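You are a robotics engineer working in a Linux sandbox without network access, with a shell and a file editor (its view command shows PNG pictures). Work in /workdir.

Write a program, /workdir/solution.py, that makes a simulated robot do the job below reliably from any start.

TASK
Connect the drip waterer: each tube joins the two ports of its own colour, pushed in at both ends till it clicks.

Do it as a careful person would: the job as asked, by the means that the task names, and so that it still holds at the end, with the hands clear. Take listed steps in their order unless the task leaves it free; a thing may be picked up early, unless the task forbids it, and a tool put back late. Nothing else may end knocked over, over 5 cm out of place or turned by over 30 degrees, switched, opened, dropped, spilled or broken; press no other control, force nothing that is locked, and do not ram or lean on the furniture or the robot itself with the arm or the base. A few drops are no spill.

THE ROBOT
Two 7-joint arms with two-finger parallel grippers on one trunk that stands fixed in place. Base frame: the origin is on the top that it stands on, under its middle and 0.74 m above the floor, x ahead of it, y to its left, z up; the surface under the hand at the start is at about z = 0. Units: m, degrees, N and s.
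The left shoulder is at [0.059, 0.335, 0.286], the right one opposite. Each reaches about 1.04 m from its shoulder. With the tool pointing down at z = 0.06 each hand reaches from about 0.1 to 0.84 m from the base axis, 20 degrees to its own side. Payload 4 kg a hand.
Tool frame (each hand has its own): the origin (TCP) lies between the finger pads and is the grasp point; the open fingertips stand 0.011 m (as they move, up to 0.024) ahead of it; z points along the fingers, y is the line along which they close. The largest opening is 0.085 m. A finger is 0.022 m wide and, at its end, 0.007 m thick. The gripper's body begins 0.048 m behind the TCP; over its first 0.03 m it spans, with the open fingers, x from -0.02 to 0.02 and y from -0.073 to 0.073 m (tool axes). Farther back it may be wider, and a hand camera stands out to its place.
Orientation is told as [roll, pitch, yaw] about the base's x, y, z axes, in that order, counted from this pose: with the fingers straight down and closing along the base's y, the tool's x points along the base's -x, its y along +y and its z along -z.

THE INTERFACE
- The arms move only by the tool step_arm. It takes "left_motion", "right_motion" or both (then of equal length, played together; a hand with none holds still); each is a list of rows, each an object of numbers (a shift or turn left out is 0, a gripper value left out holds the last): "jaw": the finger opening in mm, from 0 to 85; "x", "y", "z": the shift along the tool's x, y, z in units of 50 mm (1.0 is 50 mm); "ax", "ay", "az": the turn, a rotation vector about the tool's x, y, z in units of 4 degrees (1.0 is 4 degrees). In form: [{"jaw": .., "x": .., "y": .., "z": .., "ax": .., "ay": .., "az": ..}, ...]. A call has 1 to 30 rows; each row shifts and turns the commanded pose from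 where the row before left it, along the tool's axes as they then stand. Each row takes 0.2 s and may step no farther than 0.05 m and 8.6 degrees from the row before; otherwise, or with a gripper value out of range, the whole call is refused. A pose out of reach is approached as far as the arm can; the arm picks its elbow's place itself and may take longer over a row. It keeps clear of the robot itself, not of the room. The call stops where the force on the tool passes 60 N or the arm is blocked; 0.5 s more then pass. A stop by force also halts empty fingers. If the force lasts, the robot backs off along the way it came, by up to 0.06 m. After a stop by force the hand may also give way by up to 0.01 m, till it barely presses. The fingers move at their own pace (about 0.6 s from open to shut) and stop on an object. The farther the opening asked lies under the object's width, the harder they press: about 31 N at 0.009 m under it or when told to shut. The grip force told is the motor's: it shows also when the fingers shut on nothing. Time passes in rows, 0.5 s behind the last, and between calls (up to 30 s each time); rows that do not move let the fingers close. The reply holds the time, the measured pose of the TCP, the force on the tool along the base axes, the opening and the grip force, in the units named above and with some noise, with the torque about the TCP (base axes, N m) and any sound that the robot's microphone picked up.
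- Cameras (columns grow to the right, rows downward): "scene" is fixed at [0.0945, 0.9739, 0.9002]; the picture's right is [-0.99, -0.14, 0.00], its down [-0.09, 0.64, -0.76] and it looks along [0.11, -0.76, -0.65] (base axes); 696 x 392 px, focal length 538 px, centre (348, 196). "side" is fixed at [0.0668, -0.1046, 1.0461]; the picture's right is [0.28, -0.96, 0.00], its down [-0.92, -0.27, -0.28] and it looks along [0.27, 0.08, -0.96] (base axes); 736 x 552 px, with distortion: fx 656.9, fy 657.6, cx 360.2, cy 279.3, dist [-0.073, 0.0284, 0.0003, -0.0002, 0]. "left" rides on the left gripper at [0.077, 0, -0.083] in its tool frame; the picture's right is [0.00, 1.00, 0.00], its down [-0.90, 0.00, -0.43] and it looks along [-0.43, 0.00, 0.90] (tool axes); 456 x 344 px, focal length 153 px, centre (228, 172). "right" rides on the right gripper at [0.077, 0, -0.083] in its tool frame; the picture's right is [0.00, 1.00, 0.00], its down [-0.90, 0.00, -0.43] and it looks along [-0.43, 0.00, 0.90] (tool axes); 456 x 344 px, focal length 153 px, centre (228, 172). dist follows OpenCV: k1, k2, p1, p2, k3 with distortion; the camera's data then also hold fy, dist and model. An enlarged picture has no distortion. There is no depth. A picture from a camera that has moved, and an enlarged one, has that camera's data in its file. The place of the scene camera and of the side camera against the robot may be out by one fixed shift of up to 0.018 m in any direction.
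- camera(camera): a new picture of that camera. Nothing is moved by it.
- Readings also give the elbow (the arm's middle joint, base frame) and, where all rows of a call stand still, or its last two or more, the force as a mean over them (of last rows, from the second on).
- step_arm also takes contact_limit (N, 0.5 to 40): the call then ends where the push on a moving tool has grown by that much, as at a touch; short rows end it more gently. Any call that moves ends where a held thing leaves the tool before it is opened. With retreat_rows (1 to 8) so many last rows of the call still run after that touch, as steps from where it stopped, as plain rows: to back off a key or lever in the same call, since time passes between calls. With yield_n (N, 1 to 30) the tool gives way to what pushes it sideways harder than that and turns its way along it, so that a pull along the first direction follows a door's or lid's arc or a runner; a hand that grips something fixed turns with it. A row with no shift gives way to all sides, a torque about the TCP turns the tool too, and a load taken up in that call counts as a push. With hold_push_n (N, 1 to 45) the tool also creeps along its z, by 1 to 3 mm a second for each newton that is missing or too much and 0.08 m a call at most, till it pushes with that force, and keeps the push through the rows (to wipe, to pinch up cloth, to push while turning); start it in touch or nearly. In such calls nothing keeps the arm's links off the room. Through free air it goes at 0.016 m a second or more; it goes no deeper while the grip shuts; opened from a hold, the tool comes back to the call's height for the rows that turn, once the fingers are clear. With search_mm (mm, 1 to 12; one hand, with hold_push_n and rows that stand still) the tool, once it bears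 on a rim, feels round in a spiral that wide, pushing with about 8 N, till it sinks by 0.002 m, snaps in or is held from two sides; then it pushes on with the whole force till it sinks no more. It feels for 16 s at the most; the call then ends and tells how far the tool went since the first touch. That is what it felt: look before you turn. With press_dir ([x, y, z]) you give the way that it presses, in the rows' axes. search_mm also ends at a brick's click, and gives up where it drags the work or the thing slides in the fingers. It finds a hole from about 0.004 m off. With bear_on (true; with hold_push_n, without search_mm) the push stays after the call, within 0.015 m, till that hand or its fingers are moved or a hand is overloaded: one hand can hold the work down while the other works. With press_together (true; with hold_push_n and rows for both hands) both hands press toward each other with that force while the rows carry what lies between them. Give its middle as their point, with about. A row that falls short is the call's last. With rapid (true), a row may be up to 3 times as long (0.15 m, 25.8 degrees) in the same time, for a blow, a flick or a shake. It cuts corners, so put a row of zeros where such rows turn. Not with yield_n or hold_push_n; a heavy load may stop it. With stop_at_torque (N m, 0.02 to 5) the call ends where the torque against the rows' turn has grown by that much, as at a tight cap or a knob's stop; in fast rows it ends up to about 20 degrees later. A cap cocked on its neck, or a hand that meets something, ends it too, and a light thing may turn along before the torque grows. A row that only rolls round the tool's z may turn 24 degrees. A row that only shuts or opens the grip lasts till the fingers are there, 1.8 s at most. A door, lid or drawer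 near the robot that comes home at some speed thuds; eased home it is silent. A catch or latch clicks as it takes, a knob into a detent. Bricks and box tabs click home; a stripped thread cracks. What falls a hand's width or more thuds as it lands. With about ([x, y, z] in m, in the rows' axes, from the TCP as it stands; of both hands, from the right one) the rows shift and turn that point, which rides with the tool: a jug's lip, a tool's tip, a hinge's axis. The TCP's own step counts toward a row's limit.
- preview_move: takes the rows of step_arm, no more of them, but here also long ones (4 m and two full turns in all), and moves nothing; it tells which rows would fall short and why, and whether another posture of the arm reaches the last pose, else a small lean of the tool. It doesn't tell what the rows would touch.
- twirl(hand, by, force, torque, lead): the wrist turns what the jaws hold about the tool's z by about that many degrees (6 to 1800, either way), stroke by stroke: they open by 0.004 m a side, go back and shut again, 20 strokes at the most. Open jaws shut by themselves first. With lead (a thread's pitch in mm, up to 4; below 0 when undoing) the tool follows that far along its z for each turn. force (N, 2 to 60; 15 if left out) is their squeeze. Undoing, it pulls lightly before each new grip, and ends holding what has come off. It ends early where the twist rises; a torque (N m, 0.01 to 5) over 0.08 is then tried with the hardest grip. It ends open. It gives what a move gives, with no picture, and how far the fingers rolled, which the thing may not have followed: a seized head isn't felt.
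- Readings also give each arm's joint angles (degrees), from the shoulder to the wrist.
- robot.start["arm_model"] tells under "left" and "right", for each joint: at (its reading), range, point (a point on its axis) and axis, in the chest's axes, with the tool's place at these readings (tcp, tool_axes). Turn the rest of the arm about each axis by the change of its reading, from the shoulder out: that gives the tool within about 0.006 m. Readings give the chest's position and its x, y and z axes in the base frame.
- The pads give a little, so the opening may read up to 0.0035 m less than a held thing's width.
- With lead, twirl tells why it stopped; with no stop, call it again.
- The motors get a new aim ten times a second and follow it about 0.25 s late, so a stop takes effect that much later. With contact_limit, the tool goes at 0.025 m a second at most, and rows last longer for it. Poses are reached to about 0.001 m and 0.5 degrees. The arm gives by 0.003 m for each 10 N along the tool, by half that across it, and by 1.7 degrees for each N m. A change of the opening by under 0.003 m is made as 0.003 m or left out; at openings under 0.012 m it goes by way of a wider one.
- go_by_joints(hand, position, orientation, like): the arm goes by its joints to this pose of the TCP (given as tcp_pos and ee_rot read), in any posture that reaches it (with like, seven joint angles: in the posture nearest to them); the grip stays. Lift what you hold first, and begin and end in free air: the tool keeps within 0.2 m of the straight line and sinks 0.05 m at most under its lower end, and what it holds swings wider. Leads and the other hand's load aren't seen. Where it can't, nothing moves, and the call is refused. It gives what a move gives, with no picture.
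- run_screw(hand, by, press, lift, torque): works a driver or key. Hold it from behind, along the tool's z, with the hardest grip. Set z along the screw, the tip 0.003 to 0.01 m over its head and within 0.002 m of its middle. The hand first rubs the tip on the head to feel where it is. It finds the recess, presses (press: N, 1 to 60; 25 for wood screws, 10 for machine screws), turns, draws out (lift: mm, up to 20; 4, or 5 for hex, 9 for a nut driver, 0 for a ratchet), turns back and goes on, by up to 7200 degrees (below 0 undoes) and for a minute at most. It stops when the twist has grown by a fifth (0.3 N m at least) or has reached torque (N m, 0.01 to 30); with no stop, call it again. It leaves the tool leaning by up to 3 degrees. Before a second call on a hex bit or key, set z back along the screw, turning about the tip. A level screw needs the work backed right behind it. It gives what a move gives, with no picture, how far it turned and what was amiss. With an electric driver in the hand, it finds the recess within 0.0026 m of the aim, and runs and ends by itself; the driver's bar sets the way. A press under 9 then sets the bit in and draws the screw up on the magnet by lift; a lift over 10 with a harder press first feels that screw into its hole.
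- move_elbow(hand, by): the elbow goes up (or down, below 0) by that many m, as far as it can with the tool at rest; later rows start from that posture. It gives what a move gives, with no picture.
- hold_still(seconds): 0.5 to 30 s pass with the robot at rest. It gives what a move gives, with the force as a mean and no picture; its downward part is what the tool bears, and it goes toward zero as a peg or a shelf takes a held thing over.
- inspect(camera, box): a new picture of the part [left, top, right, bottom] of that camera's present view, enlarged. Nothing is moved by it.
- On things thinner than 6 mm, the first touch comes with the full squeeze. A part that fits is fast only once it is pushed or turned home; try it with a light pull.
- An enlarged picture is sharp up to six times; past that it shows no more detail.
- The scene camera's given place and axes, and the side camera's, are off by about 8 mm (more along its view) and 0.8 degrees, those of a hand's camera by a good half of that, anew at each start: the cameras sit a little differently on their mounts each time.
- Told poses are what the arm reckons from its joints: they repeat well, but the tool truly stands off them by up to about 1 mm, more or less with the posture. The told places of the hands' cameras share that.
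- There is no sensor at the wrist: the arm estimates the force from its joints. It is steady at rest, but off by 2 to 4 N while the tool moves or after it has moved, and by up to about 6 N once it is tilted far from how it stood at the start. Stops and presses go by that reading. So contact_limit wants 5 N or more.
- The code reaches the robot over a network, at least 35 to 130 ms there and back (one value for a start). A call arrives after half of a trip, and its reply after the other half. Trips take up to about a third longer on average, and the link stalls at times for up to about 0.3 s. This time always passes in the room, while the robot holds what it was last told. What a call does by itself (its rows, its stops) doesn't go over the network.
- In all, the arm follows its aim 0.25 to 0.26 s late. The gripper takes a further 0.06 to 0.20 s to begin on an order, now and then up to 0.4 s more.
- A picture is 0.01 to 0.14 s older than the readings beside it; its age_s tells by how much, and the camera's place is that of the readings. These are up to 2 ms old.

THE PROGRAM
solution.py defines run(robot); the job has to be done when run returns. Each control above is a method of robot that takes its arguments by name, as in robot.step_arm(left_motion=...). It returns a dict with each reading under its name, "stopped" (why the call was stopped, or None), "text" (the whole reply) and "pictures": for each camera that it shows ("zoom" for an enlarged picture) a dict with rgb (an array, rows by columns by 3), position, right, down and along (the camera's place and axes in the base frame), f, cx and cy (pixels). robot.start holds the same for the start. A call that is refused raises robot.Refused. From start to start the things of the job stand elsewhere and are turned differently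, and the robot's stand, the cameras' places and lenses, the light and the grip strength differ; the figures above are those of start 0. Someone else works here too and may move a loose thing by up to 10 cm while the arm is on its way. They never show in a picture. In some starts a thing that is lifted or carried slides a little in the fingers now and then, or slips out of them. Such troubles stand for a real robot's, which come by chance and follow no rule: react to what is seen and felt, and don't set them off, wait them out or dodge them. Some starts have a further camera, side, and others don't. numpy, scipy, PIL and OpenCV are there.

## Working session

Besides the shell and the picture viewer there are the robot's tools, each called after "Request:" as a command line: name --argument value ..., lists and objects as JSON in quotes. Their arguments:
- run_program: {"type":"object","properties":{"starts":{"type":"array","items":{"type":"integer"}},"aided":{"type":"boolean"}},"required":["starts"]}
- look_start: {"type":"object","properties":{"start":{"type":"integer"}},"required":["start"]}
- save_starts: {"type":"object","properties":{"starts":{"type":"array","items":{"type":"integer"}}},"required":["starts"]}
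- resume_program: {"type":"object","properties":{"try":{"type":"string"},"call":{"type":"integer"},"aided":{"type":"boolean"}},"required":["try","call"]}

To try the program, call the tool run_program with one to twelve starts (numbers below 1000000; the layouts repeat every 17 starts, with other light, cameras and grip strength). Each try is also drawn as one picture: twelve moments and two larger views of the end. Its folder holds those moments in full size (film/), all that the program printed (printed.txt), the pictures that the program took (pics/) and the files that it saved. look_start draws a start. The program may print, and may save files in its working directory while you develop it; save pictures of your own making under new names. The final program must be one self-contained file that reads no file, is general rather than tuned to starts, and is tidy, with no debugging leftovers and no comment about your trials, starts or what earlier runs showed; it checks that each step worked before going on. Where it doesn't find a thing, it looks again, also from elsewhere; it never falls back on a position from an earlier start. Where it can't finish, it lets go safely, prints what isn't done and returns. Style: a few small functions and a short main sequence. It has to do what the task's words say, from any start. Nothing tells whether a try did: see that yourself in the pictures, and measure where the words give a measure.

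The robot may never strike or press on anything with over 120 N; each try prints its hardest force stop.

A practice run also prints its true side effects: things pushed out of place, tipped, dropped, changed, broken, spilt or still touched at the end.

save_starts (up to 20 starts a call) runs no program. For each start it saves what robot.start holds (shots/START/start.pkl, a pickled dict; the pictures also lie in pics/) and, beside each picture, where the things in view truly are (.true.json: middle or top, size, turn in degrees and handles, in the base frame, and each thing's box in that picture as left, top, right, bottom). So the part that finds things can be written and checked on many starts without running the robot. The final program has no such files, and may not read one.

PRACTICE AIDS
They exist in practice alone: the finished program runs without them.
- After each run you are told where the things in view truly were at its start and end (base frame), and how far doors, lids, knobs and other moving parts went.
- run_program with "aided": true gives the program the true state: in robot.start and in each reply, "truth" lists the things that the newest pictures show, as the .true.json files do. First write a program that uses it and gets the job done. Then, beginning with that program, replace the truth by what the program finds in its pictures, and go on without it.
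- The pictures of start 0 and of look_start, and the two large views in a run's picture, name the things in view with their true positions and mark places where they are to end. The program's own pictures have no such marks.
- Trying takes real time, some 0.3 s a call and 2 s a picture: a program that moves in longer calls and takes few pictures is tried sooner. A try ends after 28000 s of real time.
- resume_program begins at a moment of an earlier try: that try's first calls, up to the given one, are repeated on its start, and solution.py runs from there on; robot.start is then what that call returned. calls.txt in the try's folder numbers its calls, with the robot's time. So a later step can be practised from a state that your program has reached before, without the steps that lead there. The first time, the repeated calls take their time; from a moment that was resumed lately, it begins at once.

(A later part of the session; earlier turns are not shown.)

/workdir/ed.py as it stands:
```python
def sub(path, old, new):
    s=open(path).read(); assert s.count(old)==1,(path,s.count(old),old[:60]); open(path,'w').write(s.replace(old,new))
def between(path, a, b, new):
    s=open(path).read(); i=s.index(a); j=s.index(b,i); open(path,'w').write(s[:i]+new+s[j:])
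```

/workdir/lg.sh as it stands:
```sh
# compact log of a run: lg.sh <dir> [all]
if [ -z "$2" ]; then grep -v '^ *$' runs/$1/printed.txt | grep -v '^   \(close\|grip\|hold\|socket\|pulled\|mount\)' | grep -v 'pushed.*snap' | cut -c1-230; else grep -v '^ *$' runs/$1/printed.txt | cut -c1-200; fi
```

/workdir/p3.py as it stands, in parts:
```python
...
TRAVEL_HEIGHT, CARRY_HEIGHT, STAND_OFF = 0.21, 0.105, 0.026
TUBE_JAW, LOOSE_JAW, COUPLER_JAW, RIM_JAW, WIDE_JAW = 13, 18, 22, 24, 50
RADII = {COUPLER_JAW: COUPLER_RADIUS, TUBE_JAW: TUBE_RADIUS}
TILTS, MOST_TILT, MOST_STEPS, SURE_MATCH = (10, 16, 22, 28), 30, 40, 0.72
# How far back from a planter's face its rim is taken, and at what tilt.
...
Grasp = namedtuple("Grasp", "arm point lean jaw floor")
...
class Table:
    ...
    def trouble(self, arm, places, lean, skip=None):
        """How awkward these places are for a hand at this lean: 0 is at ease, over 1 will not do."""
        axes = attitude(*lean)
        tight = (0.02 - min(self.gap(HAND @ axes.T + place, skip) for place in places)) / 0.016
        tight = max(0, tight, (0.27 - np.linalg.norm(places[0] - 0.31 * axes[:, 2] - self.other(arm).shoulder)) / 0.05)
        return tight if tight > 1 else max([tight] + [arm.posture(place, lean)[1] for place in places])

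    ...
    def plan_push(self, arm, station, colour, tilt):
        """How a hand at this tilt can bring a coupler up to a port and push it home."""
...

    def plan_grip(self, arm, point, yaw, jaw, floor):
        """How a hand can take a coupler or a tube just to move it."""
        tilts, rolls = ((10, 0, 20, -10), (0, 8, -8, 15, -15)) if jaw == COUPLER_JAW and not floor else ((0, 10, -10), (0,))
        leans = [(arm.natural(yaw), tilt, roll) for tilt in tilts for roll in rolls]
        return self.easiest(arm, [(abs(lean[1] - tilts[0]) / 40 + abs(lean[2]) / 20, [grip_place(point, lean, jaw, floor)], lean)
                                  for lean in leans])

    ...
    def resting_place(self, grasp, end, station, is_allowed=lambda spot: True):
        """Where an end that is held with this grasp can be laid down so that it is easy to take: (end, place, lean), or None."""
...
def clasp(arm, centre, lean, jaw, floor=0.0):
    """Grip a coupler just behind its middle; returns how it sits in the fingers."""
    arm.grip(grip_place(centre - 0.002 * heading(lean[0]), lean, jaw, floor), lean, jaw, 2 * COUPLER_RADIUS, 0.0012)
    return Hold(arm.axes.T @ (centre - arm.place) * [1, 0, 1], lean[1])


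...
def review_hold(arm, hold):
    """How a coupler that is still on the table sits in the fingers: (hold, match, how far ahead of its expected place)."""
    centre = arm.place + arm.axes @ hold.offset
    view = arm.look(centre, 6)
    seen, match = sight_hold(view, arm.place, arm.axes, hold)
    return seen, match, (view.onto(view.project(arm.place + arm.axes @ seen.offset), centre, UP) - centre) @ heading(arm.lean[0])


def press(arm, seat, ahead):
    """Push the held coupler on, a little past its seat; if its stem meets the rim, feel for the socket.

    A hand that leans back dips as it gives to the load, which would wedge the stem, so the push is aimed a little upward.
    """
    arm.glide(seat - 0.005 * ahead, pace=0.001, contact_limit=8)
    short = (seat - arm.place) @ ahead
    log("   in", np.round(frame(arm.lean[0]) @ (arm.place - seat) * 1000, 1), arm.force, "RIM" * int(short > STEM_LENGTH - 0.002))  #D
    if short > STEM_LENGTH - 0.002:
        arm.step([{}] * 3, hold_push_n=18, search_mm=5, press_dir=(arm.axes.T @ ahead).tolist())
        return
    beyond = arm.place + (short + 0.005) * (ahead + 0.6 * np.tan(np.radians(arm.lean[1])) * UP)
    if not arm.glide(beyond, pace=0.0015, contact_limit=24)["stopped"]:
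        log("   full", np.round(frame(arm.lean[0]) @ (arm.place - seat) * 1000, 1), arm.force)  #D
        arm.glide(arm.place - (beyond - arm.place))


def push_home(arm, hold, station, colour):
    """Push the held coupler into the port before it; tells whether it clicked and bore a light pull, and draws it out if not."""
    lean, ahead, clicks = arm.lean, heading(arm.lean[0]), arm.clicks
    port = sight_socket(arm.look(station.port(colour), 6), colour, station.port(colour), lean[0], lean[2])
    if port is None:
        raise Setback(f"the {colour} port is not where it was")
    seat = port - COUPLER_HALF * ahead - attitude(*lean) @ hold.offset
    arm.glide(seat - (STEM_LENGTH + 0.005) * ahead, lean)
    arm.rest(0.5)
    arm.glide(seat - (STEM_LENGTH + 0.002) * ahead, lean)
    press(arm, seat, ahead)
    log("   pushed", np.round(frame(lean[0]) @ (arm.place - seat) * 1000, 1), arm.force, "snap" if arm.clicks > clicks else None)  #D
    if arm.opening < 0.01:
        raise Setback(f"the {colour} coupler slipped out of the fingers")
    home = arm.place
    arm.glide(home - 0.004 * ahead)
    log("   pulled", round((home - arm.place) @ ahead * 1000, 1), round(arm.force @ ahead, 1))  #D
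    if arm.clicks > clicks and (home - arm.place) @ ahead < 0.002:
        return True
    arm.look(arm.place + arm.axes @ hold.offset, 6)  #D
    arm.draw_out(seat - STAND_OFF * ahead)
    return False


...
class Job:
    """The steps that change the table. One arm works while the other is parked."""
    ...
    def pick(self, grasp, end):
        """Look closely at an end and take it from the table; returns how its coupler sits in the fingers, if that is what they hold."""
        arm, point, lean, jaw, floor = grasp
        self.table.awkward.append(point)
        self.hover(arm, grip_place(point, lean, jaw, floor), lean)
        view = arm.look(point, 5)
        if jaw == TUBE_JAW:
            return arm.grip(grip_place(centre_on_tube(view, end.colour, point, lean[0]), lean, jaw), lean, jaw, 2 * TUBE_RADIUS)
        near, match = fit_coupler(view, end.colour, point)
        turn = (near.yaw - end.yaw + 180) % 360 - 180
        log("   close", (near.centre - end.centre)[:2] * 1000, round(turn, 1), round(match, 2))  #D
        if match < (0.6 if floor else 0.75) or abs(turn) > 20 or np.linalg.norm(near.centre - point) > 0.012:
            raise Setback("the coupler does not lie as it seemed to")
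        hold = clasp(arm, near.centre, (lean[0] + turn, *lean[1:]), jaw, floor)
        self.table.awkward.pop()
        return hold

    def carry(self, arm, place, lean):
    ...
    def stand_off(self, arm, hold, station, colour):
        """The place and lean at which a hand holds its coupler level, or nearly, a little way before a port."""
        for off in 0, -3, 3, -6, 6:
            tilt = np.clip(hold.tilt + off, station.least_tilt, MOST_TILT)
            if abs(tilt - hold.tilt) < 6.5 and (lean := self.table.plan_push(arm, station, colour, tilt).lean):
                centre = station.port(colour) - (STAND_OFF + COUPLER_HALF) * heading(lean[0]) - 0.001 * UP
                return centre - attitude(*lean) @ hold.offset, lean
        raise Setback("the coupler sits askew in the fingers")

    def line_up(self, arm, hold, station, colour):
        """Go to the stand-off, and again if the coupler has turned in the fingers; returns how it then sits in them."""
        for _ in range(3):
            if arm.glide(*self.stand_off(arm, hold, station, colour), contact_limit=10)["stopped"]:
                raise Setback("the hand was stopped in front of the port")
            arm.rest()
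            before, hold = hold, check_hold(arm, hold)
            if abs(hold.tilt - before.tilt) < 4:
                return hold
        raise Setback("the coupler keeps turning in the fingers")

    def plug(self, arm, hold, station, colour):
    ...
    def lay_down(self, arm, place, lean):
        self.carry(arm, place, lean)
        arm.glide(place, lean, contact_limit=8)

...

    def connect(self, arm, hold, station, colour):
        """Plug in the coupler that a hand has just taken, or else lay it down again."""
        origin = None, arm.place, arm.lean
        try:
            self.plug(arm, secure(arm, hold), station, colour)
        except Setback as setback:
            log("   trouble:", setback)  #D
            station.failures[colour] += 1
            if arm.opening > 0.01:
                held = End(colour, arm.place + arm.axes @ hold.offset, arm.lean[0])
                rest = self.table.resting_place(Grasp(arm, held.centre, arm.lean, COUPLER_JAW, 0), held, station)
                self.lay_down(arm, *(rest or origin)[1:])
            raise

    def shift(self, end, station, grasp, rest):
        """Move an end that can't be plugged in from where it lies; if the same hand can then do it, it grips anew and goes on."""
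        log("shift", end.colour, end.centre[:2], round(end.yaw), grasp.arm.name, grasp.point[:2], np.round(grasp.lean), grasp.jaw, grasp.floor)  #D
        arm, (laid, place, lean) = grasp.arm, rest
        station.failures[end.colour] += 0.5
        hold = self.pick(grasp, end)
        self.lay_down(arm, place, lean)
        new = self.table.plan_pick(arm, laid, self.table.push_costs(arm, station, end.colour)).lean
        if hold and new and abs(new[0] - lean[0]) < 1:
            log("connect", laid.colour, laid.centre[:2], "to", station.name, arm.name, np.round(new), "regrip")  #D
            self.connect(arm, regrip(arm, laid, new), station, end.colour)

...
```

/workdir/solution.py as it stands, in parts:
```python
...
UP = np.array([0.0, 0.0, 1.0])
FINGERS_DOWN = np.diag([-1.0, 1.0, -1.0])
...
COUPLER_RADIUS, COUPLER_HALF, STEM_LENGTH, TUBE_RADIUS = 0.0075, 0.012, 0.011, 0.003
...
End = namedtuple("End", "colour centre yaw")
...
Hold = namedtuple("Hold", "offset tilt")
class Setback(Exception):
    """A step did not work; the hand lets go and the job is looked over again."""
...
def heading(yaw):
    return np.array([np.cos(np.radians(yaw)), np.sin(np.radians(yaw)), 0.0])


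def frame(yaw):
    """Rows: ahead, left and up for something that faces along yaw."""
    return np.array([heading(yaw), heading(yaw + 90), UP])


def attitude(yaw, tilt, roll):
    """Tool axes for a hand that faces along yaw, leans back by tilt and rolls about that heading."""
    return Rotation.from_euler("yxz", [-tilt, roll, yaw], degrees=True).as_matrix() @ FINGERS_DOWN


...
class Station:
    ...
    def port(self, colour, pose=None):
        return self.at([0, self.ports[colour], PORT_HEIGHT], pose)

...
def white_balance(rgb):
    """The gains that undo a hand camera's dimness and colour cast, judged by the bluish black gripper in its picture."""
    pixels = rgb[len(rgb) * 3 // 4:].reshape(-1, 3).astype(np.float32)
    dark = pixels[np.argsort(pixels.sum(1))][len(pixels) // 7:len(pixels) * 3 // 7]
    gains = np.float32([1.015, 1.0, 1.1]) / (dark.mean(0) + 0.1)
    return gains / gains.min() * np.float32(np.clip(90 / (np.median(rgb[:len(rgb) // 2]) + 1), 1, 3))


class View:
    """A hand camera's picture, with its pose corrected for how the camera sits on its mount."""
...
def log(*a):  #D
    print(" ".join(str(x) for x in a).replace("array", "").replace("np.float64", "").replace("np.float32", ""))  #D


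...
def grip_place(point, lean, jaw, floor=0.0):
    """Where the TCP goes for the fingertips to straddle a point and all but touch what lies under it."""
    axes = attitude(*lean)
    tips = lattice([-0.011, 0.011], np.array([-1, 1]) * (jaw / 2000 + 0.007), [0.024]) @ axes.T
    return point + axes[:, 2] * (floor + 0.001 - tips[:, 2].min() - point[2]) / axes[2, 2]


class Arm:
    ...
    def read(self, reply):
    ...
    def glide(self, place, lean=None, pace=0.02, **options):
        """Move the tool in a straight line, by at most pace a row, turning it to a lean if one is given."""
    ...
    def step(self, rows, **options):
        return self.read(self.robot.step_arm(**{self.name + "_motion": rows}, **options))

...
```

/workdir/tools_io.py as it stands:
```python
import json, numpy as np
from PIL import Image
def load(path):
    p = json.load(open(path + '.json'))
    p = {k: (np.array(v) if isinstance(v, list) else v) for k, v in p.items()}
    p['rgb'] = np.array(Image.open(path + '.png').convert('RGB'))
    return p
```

```bash
cd /workdir; cat > e1_tmp.py <<'E'
from ed import *
sub('p3.py','TILTS, MOST_TILT, MOST_STEPS, SURE_MATCH = (10, 16, 22, 28), 30, 40, 0.72',
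 'TILTS, MOST_PUSH_TILT, MOST_PICK_TILT = (10, 16, 22, 28), 30, 34\nMOST_STEPS, SURE_MATCH, SURE_HOLD = 40, 0.72, 0.58')
sub('p3.py','''    def plan_grip(self, arm, point, yaw, jaw, floor):''','''    def plan_level(self, arm, hold, station, colour):
        """The lean at which a hand can bring its coupler up to a port level, or nearly; None if there is none."""
        tilts = np.clip(hold.tilt + np.array([0, -3, 3, -6, 6]), station.least_tilt, MOST_PUSH_TILT)
        leans = (self.plan_push(arm, station, colour, tilt).lean for tilt in tilts if abs(tilt - hold.tilt) < 6.5)
        return next(filter(None, leans), None)

    def plan_grip(self, arm, point, yaw, jaw, floor):''')
between('p3.py','def press(arm, seat, ahead):','def push_home(','''def press(arm, seat, ahead):
    """Push the held coupler on past its seat, and farther if it has not clicked; if its stem meets the rim, feel for the socket.

    A hand that leans back dips as it gives to the load, which would wedge the stem, so the push is aimed a little upward.
    """
    clicks = arm.clicks
    arm.glide(seat - 0.005 * ahead, pace=0.001, contact_limit=8)
    short = (seat - arm.place) @ ahead
    log("   in", np.round(frame(arm.lean[0]) @ (arm.place - seat) * 1000, 1), arm.force, "RIM" * int(short > STEM_LENGTH - 0.002))  #D
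    if short > STEM_LENGTH - 0.002:
        arm.step([{}] * 3, hold_push_n=18, search_mm=5, press_dir=(arm.axes.T @ ahead).tolist())
        return
    way, aim = ahead + 0.6 * np.tan(np.radians(arm.lean[1])) * UP, arm.place
    for depth in short + 0.005, 0.004:
        aim = aim + depth * way
        if arm.glide(arm.place + depth * way, pace=0.0015, contact_limit=24)["stopped"]:
            return
        log("   full", np.round(frame(arm.lean[0]) @ (arm.place - seat) * 1000, 1), arm.force, "" if arm.clicks > clicks else "MORE")  #D
        if arm.clicks > clicks:
            break
    arm.glide(arm.place - (aim - arm.place))


''')
sub('p3.py','''        hold = clasp(arm, near.centre, (lean[0] + turn, *lean[1:]), jaw, floor)
        self.table.awkward.pop()
        return hold
''','''        return clasp(arm, near.centre, (lean[0] + turn, *lean[1:]), jaw, floor)

    def secure(self, arm, hold, station, colour):
        """See how a coupler just taken sits in the fingers, and take it again if it is askew, too far along or too pitched."""
        seen, match, ahead = review_hold(arm, hold)
        pitch = 0 if match < SURE_HOLD or self.table.plan_level(arm, seen, station, colour) else hold.tilt - seen.tilt
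        if match >= SURE_HOLD and abs(ahead) < 0.004 and not pitch:
            return seen
        log("   again", round(ahead * 1000, 1), round(match, 2), round(pitch, 1))  #D
        centre = arm.place + arm.axes @ hold.offset + np.clip(ahead, -0.009, 0.009) * heading(arm.lean[0])
        lean = (arm.lean[0], np.clip(hold.tilt + pitch, -10, MOST_PICK_TILT), arm.lean[2])
        if pitch and self.table.trouble(arm, [grip_place(centre, lean, LOOSE_JAW)], lean) > 1:
            raise Setback("the coupler lies too steeply to be taken here")
        seen, match, ahead = review_hold(arm, clasp(arm, centre, lean, LOOSE_JAW)._replace(tilt=lean[1] - pitch))
        log("   anew", round(ahead * 1000, 1), round(match, 2), round(seen.tilt, 1))  #D
        if match < 0.5 or abs(ahead) > 0.009:
            raise Setback("the coupler does not sit well in the fingers")
        return seen
''')
between('p3.py','''        for off in 0, -3, 3, -6, 6:''','''    def line_up(''','''        lean = self.table.plan_level(arm, hold, station, colour)
        if lean is None:
            raise Setback("the coupler sits askew in the fingers")
        centre = station.port(colour) - (STAND_OFF + COUPLER_HALF) * heading(lean[0]) - 0.001 * UP
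        return centre - attitude(*lean) @ hold.offset, lean

''')
between('p3.py','''    def connect(self, arm, hold, station, colour):''','''    def shift(self''','''    def connect(self, arm, hold, station, colour):
        """Plug in the coupler that a hand has just taken; where that fails after it was lifted, lay it down again."""
        place, lean = arm.place, arm.lean
        try:
            self.plug(arm, self.secure(arm, hold, station, colour), station, colour)
        except Setback as setback:
            log("   trouble:", setback)  #D
            station.failures[colour] += 1
            if arm.opening > 0.01 and arm.place[2] > place[2] + 0.01:
                held = End(colour, arm.place + arm.axes @ hold.offset, arm.lean[0])
                rest = self.table.resting_place(Grasp(arm, held.centre, arm.lean, COUPLER_JAW, 0), held, station)
                self.lay_down(arm, *(rest[1:] if rest else (place, lean)))
            raise
        self.table.awkward.pop()

''')
sub('p3.py','''        """Look closely at an end and take it from the table; returns how its coupler sits in the fingers, if that is what they hold."""
''','''        """Look closely at an end and take it from the table; returns how its coupler sits in the fingers, if that is what they hold.

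        The spot counts as awkward until the end has been plugged in from there.
        """
''')
E
python e1_tmp.py; grep -n "MOST_TILT" p*.py; cat final.sh build.sh; sh build.sh; python - <<'E'
exec(open('/workdir/solution.py').read())
from tools_io import load
class A: pass
for run,n,place,rot,mount in (('041_start165',272,[0.3133,-0.089,0.0271],[-0.1,-16.1,121.4],[0.0002,0.0002,-0.0049,0.0049,0.0044,-0.0052]),
                              ('041_start161',623,[0.3003,0.2972,0.0288],[-0.2,-27.8,101.2],None)):
    import re
    if mount is None: mount=[float(v) for v in re.search(r'mount \[(.*?)\]',open('runs/042_start161/printed.txt').read())[1].split()[:6]]
    a=A(); a.place=np.array(place); a.axes=Rotation.from_euler('xyz',rot,degrees=True).as_matrix()@FINGERS_DOWN; a.lean=np.array([rot[2],-rot[1],0])
    p=load(f'runs/{run}/pics/{n}_zoom'); p['rgb']=p['rgb'].astype(np.float32)*white_balance(load(f'runs/{run}/pics/000_left')['rgb'])
    a.look=lambda *k: View(p,np.array(mount))
    centre=a.place+a.axes[:,2]*(COUPLER_RADIUS-a.place[2])/a.axes[2,2]+0.002*heading(a.lean[0])
    print(review_hold(a,Hold(a.axes.T@(centre-a.place),a.lean[1])))
E
```

```text
cat p1.py p2.py p3.py | grep -v '#D$' > solution.py
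cat p1.py dbg.py p2.py p3.py > solution.py
   hold [ -1.2   1.   -0.9 -26.5  21.9] 0.48
(Hold(offset=array([-0.0016, -0.0009,  0.0225]), tilt=np.float64(37.99413447696069)), np.float64(0.47786540488699897), np.float64(-0.0020046087800274764))
   hold [ 2.4  0.4 -0.2 26.8  0.1] 0.47
(Hold(offset=array([-0.004 , -0.0002,  0.0239]), tilt=np.float64(27.906748141855484)), np.float64(0.4703009765387712), np.float64(0.0054041774635778285))
```

```bash
cd /workdir; cat > e1_tmp.py <<'E'
from ed import *
sub('p3.py','''        if match < 0.5 or abs(ahead) > 0.009:''','''        if match < max(0.4, SURE_HOLD - 0.03 * (1 + station.failures[colour])) or abs(ahead) > 0.009:''')
E
python e1_tmp.py; sed -n 362,376p runs/041_start165/calls.txt | tr '\n' ';'; ls shots | head -50 | tr '\n' ' '
cat > tmp/hook165.py <<'E'

import pickle
_init = Job.__init__
def init(self, robot):
    print(sorted(robot.start))
    _init(self, robot)
    pump, can, lp, rp = self.table.stations
    for s, pose in zip(self.table.stations, ([0.48, -0.054, -0.03], [0.4658, 0.1562, -13.382], [0.5026, 0.3208, 3.11], [0.5082, -0.286, -1.74])):
        s.pose = s.home = np.array(pose)
    pump.joined.add("white"); can.joined.add("white"); rp.joined.add("yellow")
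    for arm, m in zip(self.table.arms, ([0.0002, 0.0002, -0.0049, 0.0049, 0.0044, -0.0052], [0.002, -0.0019, 0.0055, 0.0015, -0.0052, -0.0005])):
        arm.mount, arm.calibrated = np.array(m), True
        r = robot.start[arm.name + "_ee_rot"]
        arm.lean = np.array([r[2], -r[1], 0.0])
Job.__init__ = init
MOST_STEPS = 5
E
sh build.sh; cat tmp/hook165.py >> solution.py
```

```text
362 589.2 s go_by_joints;363 592.2 s go_by_joints;364 595.9 s step_arm;365 597.7 s step_arm;366 598.8 s step_arm;367 600.0 s step_arm;368 601.6 s go_by_joints;369 604.5 s go_by_joints;370 607.3 s go_by_joints;371 610.2 s go_by_joints;372 613.4 s go_by_joints;373 614.6 s hold_still;374 614.7 s inspect;375 614.8 s inspect;376 614.9 s inspect;0 1 10 11 12 13 14 15 16 2 200 201 202 203 204 205 206 207 208 209 210 211 212 213 214 215 216 217 218 219 220 221 222 223 224 225 226 227 228 229 230 231 232 233 234 235 236 237 238 3 
```

Request:
resume_program --try "041_start165" --call 372

```text
start 165: the program crashed; ended at 613 s after 0 calls; force stops 0; side effects: none; picture: runs/046_start165/film.png
truly, at the start (base frame, m): red tube middle [0.249, 0.138, 0.004]; red coupler middle [0.246, 0.416, 0.007], turned 4.0 degrees; red coupler middle [0.261, -0.138, 0.007], turned 30.0 degrees; blue tube middle [0.252, -0.029, 0.003]; blue coupler middle [0.287, 0.213, 0.007], turned 1.0 degrees; blue coupler middle [0.215, -0.27, 0.007], turned -2.0 degrees; green tube middle [0.376, -0.071, 0.004]; green coupler middle [0.338, 0.109, 0.007], turned 8.0 degrees; green coupler middle [0.417, -0.251, 0.007], turned 10.0 degrees; yellow tube middle [0.341, -0.188, 0.004]; yellow coupler middle [0.276, -0.05, 0.007], turned 31.0 degrees; yellow coupler middle [0.375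, -0.338, 0.007], turned 3.0 degrees; white tube middle [0.373, 0.227, 0.004]; white coupler middle [0.349, 0.37, 0.007], turned 8.0 degrees; white coupler middle [0.396, 0.085, 0.007], turned 8.0 degrees; silver dragon planter middle [0.573, -0.288, 0.077], turned -92.0 degrees
truly, at the end (base frame, m): red tube middle [0.249, 0.138, 0.004]; red coupler middle [0.246, 0.416, 0.007], turned 3.0 degrees; red coupler middle [0.261, -0.139, 0.007], turned 16.0 degrees; blue tube middle [0.252, -0.029, 0.003]; blue coupler middle [0.287, 0.213, 0.007], turned 1.0 degrees; blue coupler middle [0.215, -0.27, 0.007], turned -2.0 degrees; green tube middle [0.368, -0.076, 0.004]; green coupler middle [0.332, 0.104, 0.007], turned 14.0 degrees; green coupler middle [0.416, -0.253, 0.007], turned 21.0 degrees; yellow tube middle [0.365, -0.269, 0.019]; yellow coupler middle [0.284, -0.19, 0.011], turned -26.0 degrees; yellow coupler middle [0.498, -0.246, 0.036], turned -90.0 degrees; white tube middle [0.391, 0.094, 0.026]; white coupler middle [0.455, 0.158, 0.036], turned -104.0 degrees; white coupler middle [0.469, 0.025, 0.036], turned 90.0 degrees
['arm_model', 'chest axes', 'chest position', 'left_ee_rot', 'left_elbow', 'left_force', 'left_grasp_force', 'left_joint angles', 'left_opening', 'left_tcp_pos', 'left_torque', 'pictures', 'right_ee_rot', 'right_elbow', 'right_force', 'right_grasp_force', 'right_joint angles', 'right_opening', 'right_tcp_pos', 'right_torque', 'stopped', 'text', 'time']
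Traceback (most recent call last):
  File "solution.py", line 1395, in run
    job = Job(robot)
  File "solution.py", line 1415, in init
    _init(self, robot)
    ~~~~~^^^^^^^^^^^^^
  File "solution.py", line 1065, in __init__
    self.arm, self.idle = Arm(robot, "left"), 0
                          ~~~^^^^^^^^^^^^^^^
  File "solution.py", line 561, in __init__
    self.gains = white_balance(robot.start["pictures"][name]["rgb"])
                               ~~~~~~~~~~~~~~~~~~~~~~~^^^^^^
KeyError: 'left'
```

```bash
cd /workdir; sed -i 's/    print(sorted(robot.start))/    robot.start["pictures"] = {h: robot.camera(camera=h)["pictures"][h] for h in ("left", "right")}/' tmp/hook165.py; sed -i 's/arm.mount, arm.calibrated = np.array(m), True/arm.mount, arm.calibrated, arm.gains = np.array(m), True, np.float32(GAINS[arm.name])/' tmp/hook165.py; python - <<'E' >> tmp/hook165.py
exec(open('/workdir/p1.py').read())
from tools_io import load
print('GAINS =',{h:white_balance(load(f'runs/041_start165/pics/000_{h}')['rgb']).tolist() for h in ('left','right')})
E
sh build.sh; cat tmp/hook165.py >> solution.py; tail -3 solution.py
```

```text
Job.__init__ = init
MOST_STEPS = 5
GAINS = {'left': [1.0, 1.0101457834243774, 1.0143650770187378], 'right': [1.088132381439209, 1.0730791091918945, 1.058823585510254]}
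```

Request:
resume_program --try "041_start165" --call 372

```text
start 165: the program ran to its end; ended at 888 s after 173 calls; force stops 0; side effects: none; picture: runs/047_start165/film.png
truly, at the start (base frame, m): red tube middle [0.249, 0.138, 0.004]; red coupler middle [0.246, 0.416, 0.007], turned 4.0 degrees; red coupler middle [0.261, -0.138, 0.007], turned 30.0 degrees; blue tube middle [0.252, -0.029, 0.003]; blue coupler middle [0.287, 0.213, 0.007], turned 1.0 degrees; blue coupler middle [0.215, -0.27, 0.007], turned -2.0 degrees; green tube middle [0.376, -0.071, 0.004]; green coupler middle [0.338, 0.109, 0.007], turned 8.0 degrees; green coupler middle [0.417, -0.251, 0.007], turned 10.0 degrees; yellow tube middle [0.341, -0.188, 0.004]; yellow coupler middle [0.276, -0.05, 0.007], turned 31.0 degrees; yellow coupler middle [0.375, -0.338, 0.007], turned 3.0 degrees; white tube middle [0.373, 0.227, 0.004]; white coupler middle [0.349, 0.37, 0.007], turned 8.0 degrees; white coupler middle [0.396, 0.085, 0.007], turned 8.0 degrees; silver dragon planter middle [0.573, -0.288, 0.077], turned -92.0 degrees
truly, at the end (base frame, m): red tube middle [0.246, 0.139, 0.003]; red coupler middle [0.246, 0.416, 0.007], turned 1.0 degrees; red coupler middle [0.263, -0.136, 0.007], turned 13.0 degrees; blue tube middle [0.336, 0.146, 0.009]; blue coupler middle [0.494, 0.279, 0.036], turned 96.0 degrees; blue coupler middle [0.319, -0.08, 0.007], turned 1.0 degrees; green tube middle [0.365, -0.072, 0.004]; green coupler middle [0.335, 0.11, 0.007], turned -4.0 degrees; green coupler middle [0.415, -0.25, 0.007], turned 14.0 degrees; yellow tube middle [0.407, -0.208, 0.042]; yellow coupler middle [0.469, -0.135, 0.036], turned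 -89.0 degrees; yellow coupler middle [0.498, -0.246, 0.036], turned -90.0 degrees; white tube middle [0.391, 0.094, 0.026]; white coupler middle [0.455, 0.158, 0.036], turned -104.0 degrees; white coupler middle [0.469, 0.025, 0.036], turned 90.0 degrees
                                                                                                                                                                                                                                                                                                                                                                                                                                                                                                                                                                                                                                                                                                                                                                                                                                                                                                                                                                                                                                                                                                                                                                                                                                                                                                                                                                                                                                                                                                                                                                                                                                                                                                                                                                                                                                                                                                                                                                                                                                                                                                                                                                                                                                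                                                                                                            
Not done: the blue tube is not plugged into the pump; the green tube is not plugged into the pump; the green tube is not plugged into the right planter; the red tube is not plugged into the pump; the red tube is not plugged into the left planter.
```

```bash
cd /workdir; sh final.sh; sh lg.sh 047_start165 all | cut -c1-150
```

```text
connect yellow [ 0.2851 -0.1928] to pump left [74. 10.  8.]
   close [-0.6645  4.0937] 5.8 0.94
   grip 0.0156 [ 0.4 -0.4  0.1] [ 0.5 -0.4  0.8]
   hold [  0.4  -2.4   0.4  -7.3 -15.5] 0.8
   again 0.7 0.8 15.5
   grip 0.0156 [ 0.4  0.2 -0.6] [ 1.6 -0.1  1.6]
   hold [ 1.2 -1.9  0.7 -9.  -1.5] 0.86
   anew 2.8 0.86 8.5
   hold [-0.4 -0.5 -0.5 -8.   0. ] 0.88
   socket [ 0.    0.   -0.25] 0.99 1.0
   in [-6.7 -0.1 -1.1] [-1.8  1.4  0.2] 
   full [ 1.2  0.2 -1. ] [-6.7  1.5 -1.3] 
   pushed [ 1.9  0.1 -1.2] [-2.4 -0.5 -1.6] snap
   pulled 0.1 3.6
connect blue [0.2877 0.2116] to left planter left [92. 22.  0.]
   close [-1.0197 -0.1126] -0.3 0.94
   grip 0.0147 [-0.1  0.3 -0.2] [0.4 0.3 2.3]
   hold [-0.1  0.1  0.7 -0.1  0.1] 0.82
   hold [-0.4 -0.2 -0.7 -0.2 -0.3] 0.82
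   socket [-0.   0.5 -1. ] 0.85 1.0
   in [-6.5 -0.2 -0.1] [-4.  0.  0.] 
   full [ 1.9 -0.4  0.3] [-7.8 -2.2 -5. ] 
   pushed [ 1.7 -0.5 -0. ] [-3.7 -0.6 -1. ] snap
   pulled 0.1 4.2
   no plan for blue [ 0.2467 -0.1181] -106 pump right crowded None
   no plan for blue [ 0.2467 -0.1181] -106 pump left crowded None
   rest at [ 0.32 -0.08] -106
shift blue [ 0.2467 -0.1181] -106 right [ 0.2467 -0.1181] [-106.   10.    0.] 22 0.0051
   close [-0.4979  0.706 ] -1.1 0.98
     > stopped in row 6 (right hand): the force on the tool changed by as much as was a None [ 0.2492 -0.1104  0.037 ] [0.6 0.8 0.1] 781.9
   down [0.1191 0.9063 5.4545] [ 1.   0.8 -1. ]
Setback: the fingers met something on their way down
   no plan for blue [ 0.247 -0.118] -107 pump right crowded None
   no plan for blue [ 0.247 -0.118] -107 pump left crowded None
   rest at [ 0.32 -0.08] -107
shift blue [ 0.247 -0.118] -107 right [ 0.247 -0.118] [-107.   10.    0.] 22 0.0051
   close [-0.6241  0.6597] -0.0 0.98
     > stopped in row 6 (right hand): the force on the tool changed by as much as was a None [ 0.2488 -0.1101  0.0371] [0.9 0.6 0. ] 821.0
   down [-0.1104  1.1815  5.3545] [ 1.2 -0.1 -0.9]
Setback: the fingers met something on their way down
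   no plan for blue [ 0.2471 -0.1178] -107 pump right crowded None
   no plan for blue [ 0.2471 -0.1178] -107 pump left crowded None
   rest at [ 0.32 -0.08] -107
shift blue [ 0.2471 -0.1178] -107 right [ 0.2787 -0.0074] [-107.    0.    0.] 13 0
   grip 0.0048 [-0.3  0.6  0.5] [-0.5  0.2  0.3]
     > stopped in row 4 (right hand): the force on the tool changed by as much as was a None [0.3528 0.0305 0.0303] [0.3 0.2 2.2] 872.8
Not done: the blue tube is not plugged into the pump; the green tube is not plugged into the pump; the green tube is not plugged into the right plante
```

```bash
cd /workdir; sh build.sh
```

```text
(no output)
```

Request:
run_program --starts '[156,157,158,159,162,163,164,166,167,168,170,182]'

```text
start 156: the program ran to its end; ended at 811 s after 521 calls; force stops 0; side effects: none; picture: runs/048_start156/film.png
truly, at the start (base frame, m): red tube middle [0.218, 0.072, 0.003]; red coupler middle [0.229, 0.352, 0.007], turned -4.0 degrees; red coupler middle [0.207, -0.207, 0.007], turned -4.0 degrees; blue tube middle [0.287, 0.074, 0.003]; blue coupler middle [0.287, 0.324, 0.007], turned -2.0 degrees; blue coupler middle [0.287, -0.175, 0.007], turned -2.0 degrees; green tube middle [0.326, -0.155, 0.004]; green coupler middle [0.319, 0.029, 0.007], turned 8.0 degrees; green coupler middle [0.337, -0.339, 0.007], turned 3.0 degrees; yellow tube middle [0.342, -0.202, 0.006]; yellow coupler middle [0.297, -0.055, 0.008], turned 98.0 degrees; yellow coupler middle [0.381, -0.351, 0.007], turned 11.0 degrees; white tube middle [0.342, 0.243, 0.004]; white coupler middle [0.32, 0.386, 0.007], turned 8.0 degrees; white coupler middle [0.364, 0.1, 0.007], turned 7.0 degrees; water canister middle [0.614, 0.133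, 0.083], turned -90.0 degrees
truly, at the end (base frame, m): red tube middle [0.394, 0.133, 0.015]; red coupler middle [0.535, 0.332, 0.036], turned -76.0 degrees; red coupler middle [0.469, -0.055, 0.036], turned -50.0 degrees; blue tube middle [0.405, 0.127, 0.015]; blue coupler middle [0.56, 0.256, 0.036], turned 109.0 degrees; blue coupler middle [0.469, -0.015, 0.036], turned -87.0 degrees; green tube middle [0.386, -0.207, 0.02]; green coupler middle [0.47, -0.095, 0.036], turned 173.0 degrees; green coupler middle [0.465, -0.32, 0.036], turned -99.0 degrees; yellow tube middle [0.395, -0.193, 0.024]; yellow coupler middle [0.47, -0.135, 0.036], turned 174.0 degrees; yellow coupler middle [0.48, -0.242, 0.036], turned -99.0 degrees; white tube middle [0.404, 0.076, 0.027]; white coupler middle [0.489, 0.133, 0.036], turned 178.0 degrees; white coupler middle [0.469, 0.025, 0.036], turned 89.0 degrees
                                                                                                                                                                                                                                                                                                                                                                                                                                                                                                                                                                                                                                                                                                                                                                                                                                                                                                                                                                                                                                                                                                                                                                                                                                                                                                                                                                                                                                                                                                                                   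                                                                                                                                                                                                                                                                                                                                                                                                                                                                                                                                                                                                                                                                                                                                                                                                                                                                                                                                                                                                                      
Every tube has clicked home at both ends.

start 157: the program ran to its end; ended at 1138 s after 774 calls; force stops 0; side effects: none; picture: runs/048_start157/film.png
truly, at the start (base frame, m): red tube middle [0.235, -0.008, 0.003]; red coupler middle [0.217, 0.271, 0.007], turned 2.0 degrees; red coupler middle [0.252, -0.287, 0.007], turned 1.0 degrees; blue tube middle [0.395, 0.083, 0.006]; blue coupler middle [0.329, 0.317, 0.008], turned 117.0 degrees; blue coupler middle [0.447, -0.156, 0.008], turned 112.0 degrees; green tube middle [0.347, -0.22, 0.004]; green coupler middle [0.305, -0.041, 0.007], turned 12.0 degrees; green coupler middle [0.391, -0.4, 0.007], turned 12.0 degrees; yellow tube middle [0.412, -0.128, 0.004]; yellow coupler middle [0.417, 0.026, 0.007],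 turned 1.0 degrees; yellow coupler middle [0.408, -0.282, 0.007], turned -1.0 degrees; white tube middle [0.366, 0.242, 0.004]; white coupler middle [0.384, 0.383, 0.007], turned 0.0 degrees; white coupler middle [0.335, 0.102, 0.007], turned -9.0 degrees; water canister middle [0.554, 0.139, 0.083], turned -95.0 degrees
truly, at the end (base frame, m): red tube middle [0.342, 0.148, 0.018]; red coupler middle [0.409, 0.351, 0.036], turned -73.0 degrees; red coupler middle [0.469, -0.055, 0.036], turned 20.0 degrees; blue tube middle [0.339, 0.113, 0.017]; blue coupler middle [0.431, 0.274, 0.036], turned 106.0 degrees; blue coupler middle [0.469, -0.015, 0.036], turned 90.0 degrees; green tube middle [0.391, -0.217, 0.026]; green coupler middle [0.469, -0.095, 0.036], turned 107.0 degrees; green coupler middle [0.468, -0.333, 0.036], turned -89.0 degrees; yellow tube middle [0.395, -0.188, 0.019]; yellow coupler middle [0.469, -0.135, 0.036], turned -87.0 degrees; yellow coupler middle [0.468, -0.253, 0.036], turned 90.0 degrees; white tube middle [0.381, 0.073, 0.022]; white coupler middle [0.429, 0.15, 0.036], turned 84.0 degrees; white coupler middle [0.469, 0.025, 0.036], turned 86.0 degrees
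                                                                                                                                                                                                                                                                                                                                                                                                                                                                                                                                                                                                                                                                                                                                                                                                                                                                                                                                                                                                                                                                                                                                                                                                                                                                                                                                                                                                                                                                                                                                                                                                                                                                                                                                                                                                                                                                                                                                                                                                                                                                                                                                                                                                                                                                                                                                                                                                                                                                                                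                                                         
Every tube has clicked home at both ends.

start 158: the program ran to its end; ended at 789 s after 533 calls; force stops 0; side effects: none; picture: runs/048_start158/film.png
truly, at the start (base frame, m): red tube middle [0.205, -0.037, 0.003]; red coupler middle [0.195, 0.243, 0.007], turned 0.0 degrees; red coupler middle [0.215, -0.316, 0.007], turned 0.0 degrees; blue tube middle [0.296, -0.095, 0.003]; blue coupler middle [0.317, 0.153, 0.007], turned -7.0 degrees; blue coupler middle [0.275, -0.344, 0.007], turned -7.0 degrees; green tube middle [0.418, -0.192, 0.004]; green coupler middle [0.428, -0.007, 0.007], turned -4.0 degrees; green coupler middle [0.409, -0.376, 0.007], turned -4.0 degrees; yellow tube middle [0.344, -0.209, 0.004]; yellow coupler middle [0.359, -0.055, 0.007], turned -7.0 degrees; yellow coupler middle [0.328, -0.362, 0.007], turned -7.0 degrees; white tube middle [0.404, 0.254, 0.004]; white coupler middle [0.373, 0.395, 0.007], turned 11.0 degrees; white coupler middle [0.434, 0.113, 0.007], turned 11.0 degrees; silver dragon planter middle [0.536, -0.287, 0.077], turned -105.0 degrees
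truly, at the end (base frame, m): red tube middle [0.345, 0.144, 0.017]; red coupler middle [0.419, 0.352, 0.036], turned 164.0 degrees; red coupler middle [0.469, -0.055, 0.036], turned 50.0 degrees; blue tube middle [0.337, 0.113, 0.013]; blue coupler middle [0.414, 0.272, 0.036], turned -95.0 degrees; blue coupler middle [0.469, -0.015, 0.036], turned 103.0 degrees; green tube middle [0.377, -0.197, 0.018]; green coupler middle [0.469, -0.095, 0.036], turned -91.0 degrees; green coupler middle [0.452, -0.306, 0.036], turned -101.0 degrees; yellow tube middle [0.39, -0.185, 0.025]; yellow coupler middle [0.469, -0.135, 0.036], turned -109.0 degrees; yellow coupler middle [0.473, -0.229, 0.036], turned -116.0 degrees; white tube middle [0.404, 0.083, 0.027]; white coupler middle [0.485, 0.145, 0.036], turned -92.0 degrees; white coupler middle [0.469, 0.025, 0.036], turned -89.0 degrees
                                                                                                                                                                                                                                                                                                                                                                                                                                                                                                                                                                                                                                                                                                                                                                                                                                                                                                                                                                                                                                                                                                                                                                                                                                                                                                                                                                                                                                                                                                                                                          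                                                                                                                                                                                                                                                                                                                                                                                                                                                                                                                                                                                                                                                                                                                                                                                                                                                                                                                                                                                               
Every tube has clicked home at both ends.

start 159: the program ran to its end; ended at 763 s after 490 calls; force stops 0; side effects: none; picture: runs/048_start159/film.png
truly, at the start (base frame, m): red tube middle [0.193, 0.015, 0.003]; red coupler middle [0.201, 0.294, 0.007], turned -4.0 degrees; red coupler middle [0.185, -0.264, 0.007], turned -4.0 degrees; blue tube middle [0.293, 0.112, 0.003]; blue coupler middle [0.328, 0.359, 0.007], turned -10.0 degrees; blue coupler middle [0.257, -0.135, 0.007], turned -10.0 degrees; green tube middle [0.332, -0.193, 0.004]; green coupler middle [0.338, -0.008, 0.007], turned -3.0 degrees; green coupler middle [0.326, -0.377, 0.007], turned -3.0 degrees; yellow tube middle [0.437, -0.132, 0.004]; yellow coupler middle [0.422, 0.021, 0.007], turned 5.0 degrees;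 yellow coupler middle [0.452, -0.286, 0.007], turned 4.0 degrees; white tube middle [0.405, 0.074, 0.004]; white coupler middle [0.41, 0.219, 0.007], turned -3.0 degrees; white coupler middle [0.399, -0.07, 0.007], turned -4.0 degrees; silver dragon planter middle [0.543, -0.284, 0.077], turned -90.0 degrees
truly, at the end (base frame, m): red tube middle [0.372, 0.146, 0.018]; red coupler middle [0.482, 0.35, 0.036], turned -83.0 degrees; red coupler middle [0.469, -0.055, 0.036], turned -37.0 degrees; blue tube middle [0.368, 0.123, 0.014]; blue coupler middle [0.487, 0.271, 0.036], turned 95.0 degrees; blue coupler middle [0.469, -0.015, 0.036], turned -43.0 degrees; green tube middle [0.389, -0.213, 0.025]; green coupler middle [0.47, -0.095, 0.036], turned 174.0 degrees; green coupler middle [0.468, -0.324, 0.036], turned -89.0 degrees; yellow tube middle [0.39, -0.197, 0.021]; yellow coupler middle [0.469, -0.135, 0.036], turned -96.0 degrees; yellow coupler middle [0.467, -0.244, 0.036], turned -88.0 degrees; white tube middle [0.387, 0.08, 0.028]; white coupler middle [0.448, 0.152, 0.036], turned 85.0 degrees; white coupler middle [0.469, 0.025, 0.036], turned 85.0 degrees
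                                                                                                                                                                                                                                                                                                                                                                                                                                                                                                                                                                                                                                                                                                                                                                                                                                                                                                                                                                                                                                                                                                                                                                                                                                                                                                                                                                                                                                                                                                                                                                                                                                                                                                                                                                                                                                                                                                                                                                                                                                                                                                                                                                                                                                                                                                                                                                                                                                                                                                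                                                         
Every tube has clicked home at both ends.

start 162: the program ran to its end; ended at 727 s after 474 calls; force stops 0; side effects: none; picture: runs/048_start162/film.png
truly, at the start (base frame, m): red tube middle [0.226, -0.047, 0.003]; red coupler middle [0.248, 0.232, 0.007], turned -6.0 degrees; red coupler middle [0.205, -0.326, 0.007], turned -7.0 degrees; blue tube middle [0.277, 0.1, 0.003]; blue coupler middle [0.291, 0.349, 0.007], turned -5.0 degrees; blue coupler middle [0.263, -0.149, 0.007], turned -5.0 degrees; green tube middle [0.33, -0.212, 0.004]; green coupler middle [0.295, -0.031, 0.007], turned 9.0 degrees; green coupler middle [0.364, -0.393, 0.007], turned 9.0 degrees; yellow tube middle [0.454, -0.271, 0.004]; yellow coupler middle [0.433, -0.118, 0.007], turned 7.0 degrees; yellow coupler middle [0.476, -0.424, 0.007], turned 7.0 degrees; white tube middle [0.406, 0.166, 0.004]; white coupler middle [0.429, 0.309, 0.007], turned -11.0 degrees; white coupler middle [0.382, 0.024, 0.007], turned -11.0 degrees; water canister middle [0.602, 0.147, 0.083], turned -85.0 degrees
truly, at the end (base frame, m): red tube middle [0.36, 0.122, 0.015]; red coupler middle [0.467, 0.336, 0.036], turned -68.0 degrees; red coupler middle [0.469, -0.055, 0.036], turned -31.0 degrees; blue tube middle [0.373, 0.105, 0.015]; blue coupler middle [0.498, 0.262, 0.036], turned 113.0 degrees; blue coupler middle [0.469, -0.015, 0.036], turned 18.0 degrees; green tube middle [0.388, -0.206, 0.021]; green coupler middle [0.469, -0.095, 0.036], turned -113.0 degrees; green coupler middle [0.471, -0.316, 0.036], turned -104.0 degrees; yellow tube middle [0.455, -0.271, 0.004]; yellow coupler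 middle [0.435, -0.118, 0.007], turned 6.0 degrees; yellow coupler middle [0.476, -0.425, 0.007], turned 5.0 degrees; white tube middle [0.399, 0.073, 0.026]; white coupler middle [0.477, 0.136, 0.036], turned -147.0 degrees; white coupler middle [0.469, 0.025, 0.036], turned -28.0 degrees
                                                                                                                                                                                                                                                                                                                                                                                                                                                                                                                                                                                                                                                                                                                                                                                                                                                                                                                                                                                                                                                                                                                                                                                                                                                                                                                                                                                                                                                                                                                                                                                                                                                                                                                                                                                                                                                                                                                                                                                                                                                                                                                                                                                             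                                                                                                                                                                                                                                                                                       
Not done: the yellow tube is not plugged into the pump; the yellow tube is not plugged into the right planter.

start 163: the program ran to its end; ended at 943 s after 603 calls; force stops 0; side effects: none; picture: runs/048_start163/film.png
truly, at the start (base frame, m): red tube middle [0.254, 0.12, 0.003]; red coupler middle [0.245, 0.399, 0.007], turned 0.0 degrees; red coupler middle [0.263, -0.16, 0.007], turned 0.0 degrees; blue tube middle [0.293, 0.045, 0.003]; blue coupler middle [0.29, 0.295, 0.007], turned -1.0 degrees; blue coupler middle [0.295, -0.204, 0.007], turned -2.0 degrees; green tube middle [0.374, -0.111, 0.004]; green coupler middle [0.43, 0.065, 0.007], turned -19.0 degrees; green coupler middle [0.318, -0.287, 0.007], turned -20.0 degrees; yellow tube middle [0.386, -0.242, 0.004]; yellow coupler middle [0.364, -0.089, 0.008], turned 97.0 degrees; yellow coupler middle [0.407, -0.395, 0.007], turned 6.0 degrees; white tube middle [0.364, 0.156, 0.004]; white coupler middle [0.348, 0.299, 0.007], turned 5.0 degrees; white coupler middle [0.378, 0.012, 0.007], turned 5.0 degrees; silver dragon planter middle [0.588, -0.269, 0.077], turned -89.0 degrees
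truly, at the end (base frame, m): red tube middle [0.371, 0.149, 0.018]; red coupler middle [0.47, 0.361, 0.036], turned -119.0 degrees; red coupler middle [0.469, -0.055, 0.036], turned -17.0 degrees; blue tube middle [0.364, 0.133, 0.014]; blue coupler middle [0.476, 0.281, 0.036], turned 103.0 degrees; blue coupler middle [0.469, -0.015, 0.036], turned -179.0 degrees; green tube middle [0.412, -0.213, 0.022]; green coupler middle [0.47, -0.095, 0.036], turned -134.0 degrees; green coupler middle [0.514, -0.311, 0.036], turned -88.0 degrees; yellow tube middle [0.414, -0.201, 0.021]; yellow coupler middle [0.469, -0.135, 0.036], turned 177.0 degrees; yellow coupler middle [0.511, -0.231, 0.036], turned -84.0 degrees; white tube middle [0.401, 0.093, 0.026]; white coupler middle [0.474, 0.158, 0.036], turned -104.0 degrees; white coupler middle [0.469, 0.025, 0.036], turned 18.0 degrees
                                                                                                                                                                                                                                                                                                                                                                                                                                                                                                                                                                                                                                                                                                                                                                                                                                                                                                                                                                                                                                                                                                                                                                                                                                                                                                                                                                                                                                                                                                                                                          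                                                                                                                                                                                                                                                                                                                                                                                                                                                                                                                                                                                                                                                                                                                                                                                                                                                                                                                                                                                               
Every tube has clicked home at both ends.

start 164: the program ran to its end; ended at 1013 s after 641 calls; force stops 0; side effects: none; picture: runs/048_start164/film.png
truly, at the start (base frame, m): red tube middle [0.209, 0.078, 0.003]; red coupler middle [0.182, 0.356, 0.007], turned 4.0 degrees; red coupler middle [0.236, -0.2, 0.007], turned 3.0 degrees; blue tube middle [0.371, 0.011, 0.003]; blue coupler middle [0.327, 0.257, 0.007], turned 8.0 degrees; blue coupler middle [0.415, -0.234, 0.007], turned 8.0 degrees; green tube middle [0.43, -0.236, 0.004]; green coupler middle [0.409, -0.053, 0.007], turned 5.0 degrees; green coupler middle [0.451, -0.42, 0.007], turned 5.0 degrees; yellow tube middle [0.46, -0.077, 0.004]; yellow coupler middle [0.438, 0.076, 0.007], turned 7.0 degrees; yellow coupler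 middle [0.482, -0.23, 0.007], turned 7.0 degrees; white tube middle [0.364, 0.243, 0.004]; white coupler middle [0.353, 0.387, 0.007], turned 3.0 degrees; white coupler middle [0.374, 0.099, 0.007], turned 3.0 degrees; black velvet planter middle [0.545, 0.313, 0.077], turned -90.0 degrees
truly, at the end (base frame, m): red tube middle [0.368, 0.148, 0.017]; red coupler middle [0.469, 0.353, 0.036], turned -110.0 degrees; red coupler middle [0.469, -0.055, 0.036], turned -4.0 degrees; blue tube middle [0.36, 0.129, 0.013]; blue coupler middle [0.469, 0.273, 0.036], turned 158.0 degrees; blue coupler middle [0.469, -0.015, 0.035], turned 1.0 degrees; green tube middle [0.403, -0.209, 0.025]; green coupler middle [0.469, -0.095, 0.036], turned -84.0 degrees; green coupler middle [0.503, -0.309, 0.036], turned -97.0 degrees; yellow tube middle [0.415, -0.195, 0.019]; yellow coupler middle [0.469, -0.135, 0.036], turned -170.0 degrees; yellow coupler middle [0.514, -0.23, 0.036], turned 80.0 degrees; white tube middle [0.411, 0.085, 0.027]; white coupler middle [0.498, 0.149, 0.036], turned -151.0 degrees; white coupler middle [0.469, 0.025, 0.036], turned 91.0 degrees
                                                                                                                                                                                                                                                                                                                                                                                                                                                                                                                                                                                                                                                                                                                                                                                                                                                                                                                                                                                                                                                                                                                                                                                                                                                           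                                                                                                                                                                                                                                                                                                                                                                                                                                                                                                                                                                                                                                                                                                                                                                                                                                                                                                                                                                                                                                                                                                                                                                                                                                                                                              
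Every tube has clicked home at both ends.

start 166: the program ran to its end; ended at 719 s after 490 calls; force stops 0; side effects: none; picture: runs/048_start166/film.png
truly, at the start (base frame, m): red tube middle [0.265, 0.091, 0.003]; red coupler middle [0.278, 0.37, 0.007], turned -5.0 degrees; red coupler middle [0.253, -0.188, 0.007], turned -5.0 degrees; blue tube middle [0.345, 0.008, 0.003]; blue coupler middle [0.347, 0.257, 0.007], turned -2.0 degrees; blue coupler middle [0.314, -0.238, 0.007], turned -20.0 degrees; green tube middle [0.297, -0.145, 0.004]; green coupler middle [0.317, 0.038, 0.007], turned -4.0 degrees; green coupler middle [0.279, -0.328, 0.007], turned -5.0 degrees; yellow tube middle [0.377, -0.231, 0.004]; yellow coupler middle [0.431, -0.086, 0.007], turned -22.0 degrees; yellow coupler middle [0.323, -0.375, 0.007], turned -22.0 degrees; white tube middle [0.384, 0.168, 0.004]; white coupler middle [0.398, 0.312, 0.007], turned -7.0 degrees; white coupler middle [0.369, 0.024, 0.007], turned -7.0 degrees; water canister middle [0.572, 0.139, 0.083], turned -89.0 degrees
truly, at the end (base frame, m): red tube middle [0.404, 0.145, 0.018]; red coupler middle [0.546, 0.341, 0.036], turned -85.0 degrees; red coupler middle [0.469, -0.055, 0.036], turned -89.0 degrees; blue tube middle [0.405, 0.128, 0.015]; blue coupler middle [0.559, 0.262, 0.036], turned 101.0 degrees; blue coupler middle [0.469, -0.015, 0.036], turned 42.0 degrees; green tube middle [0.373, -0.209, 0.026]; green coupler middle [0.469, -0.095, 0.036], turned -142.0 degrees; green coupler middle [0.435, -0.328, 0.036], turned -95.0 degrees; yellow tube middle [0.377, -0.19, 0.022]; yellow coupler middle [0.469, -0.135, 0.036], turned -61.0 degrees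; yellow coupler middle [0.443, -0.248, 0.036], turned -95.0 degrees; white tube middle [0.385, 0.07, 0.027]; white coupler middle [0.447, 0.136, 0.036], turned -91.0 degrees; white coupler middle [0.469, 0.025, 0.036], turned -89.0 degrees
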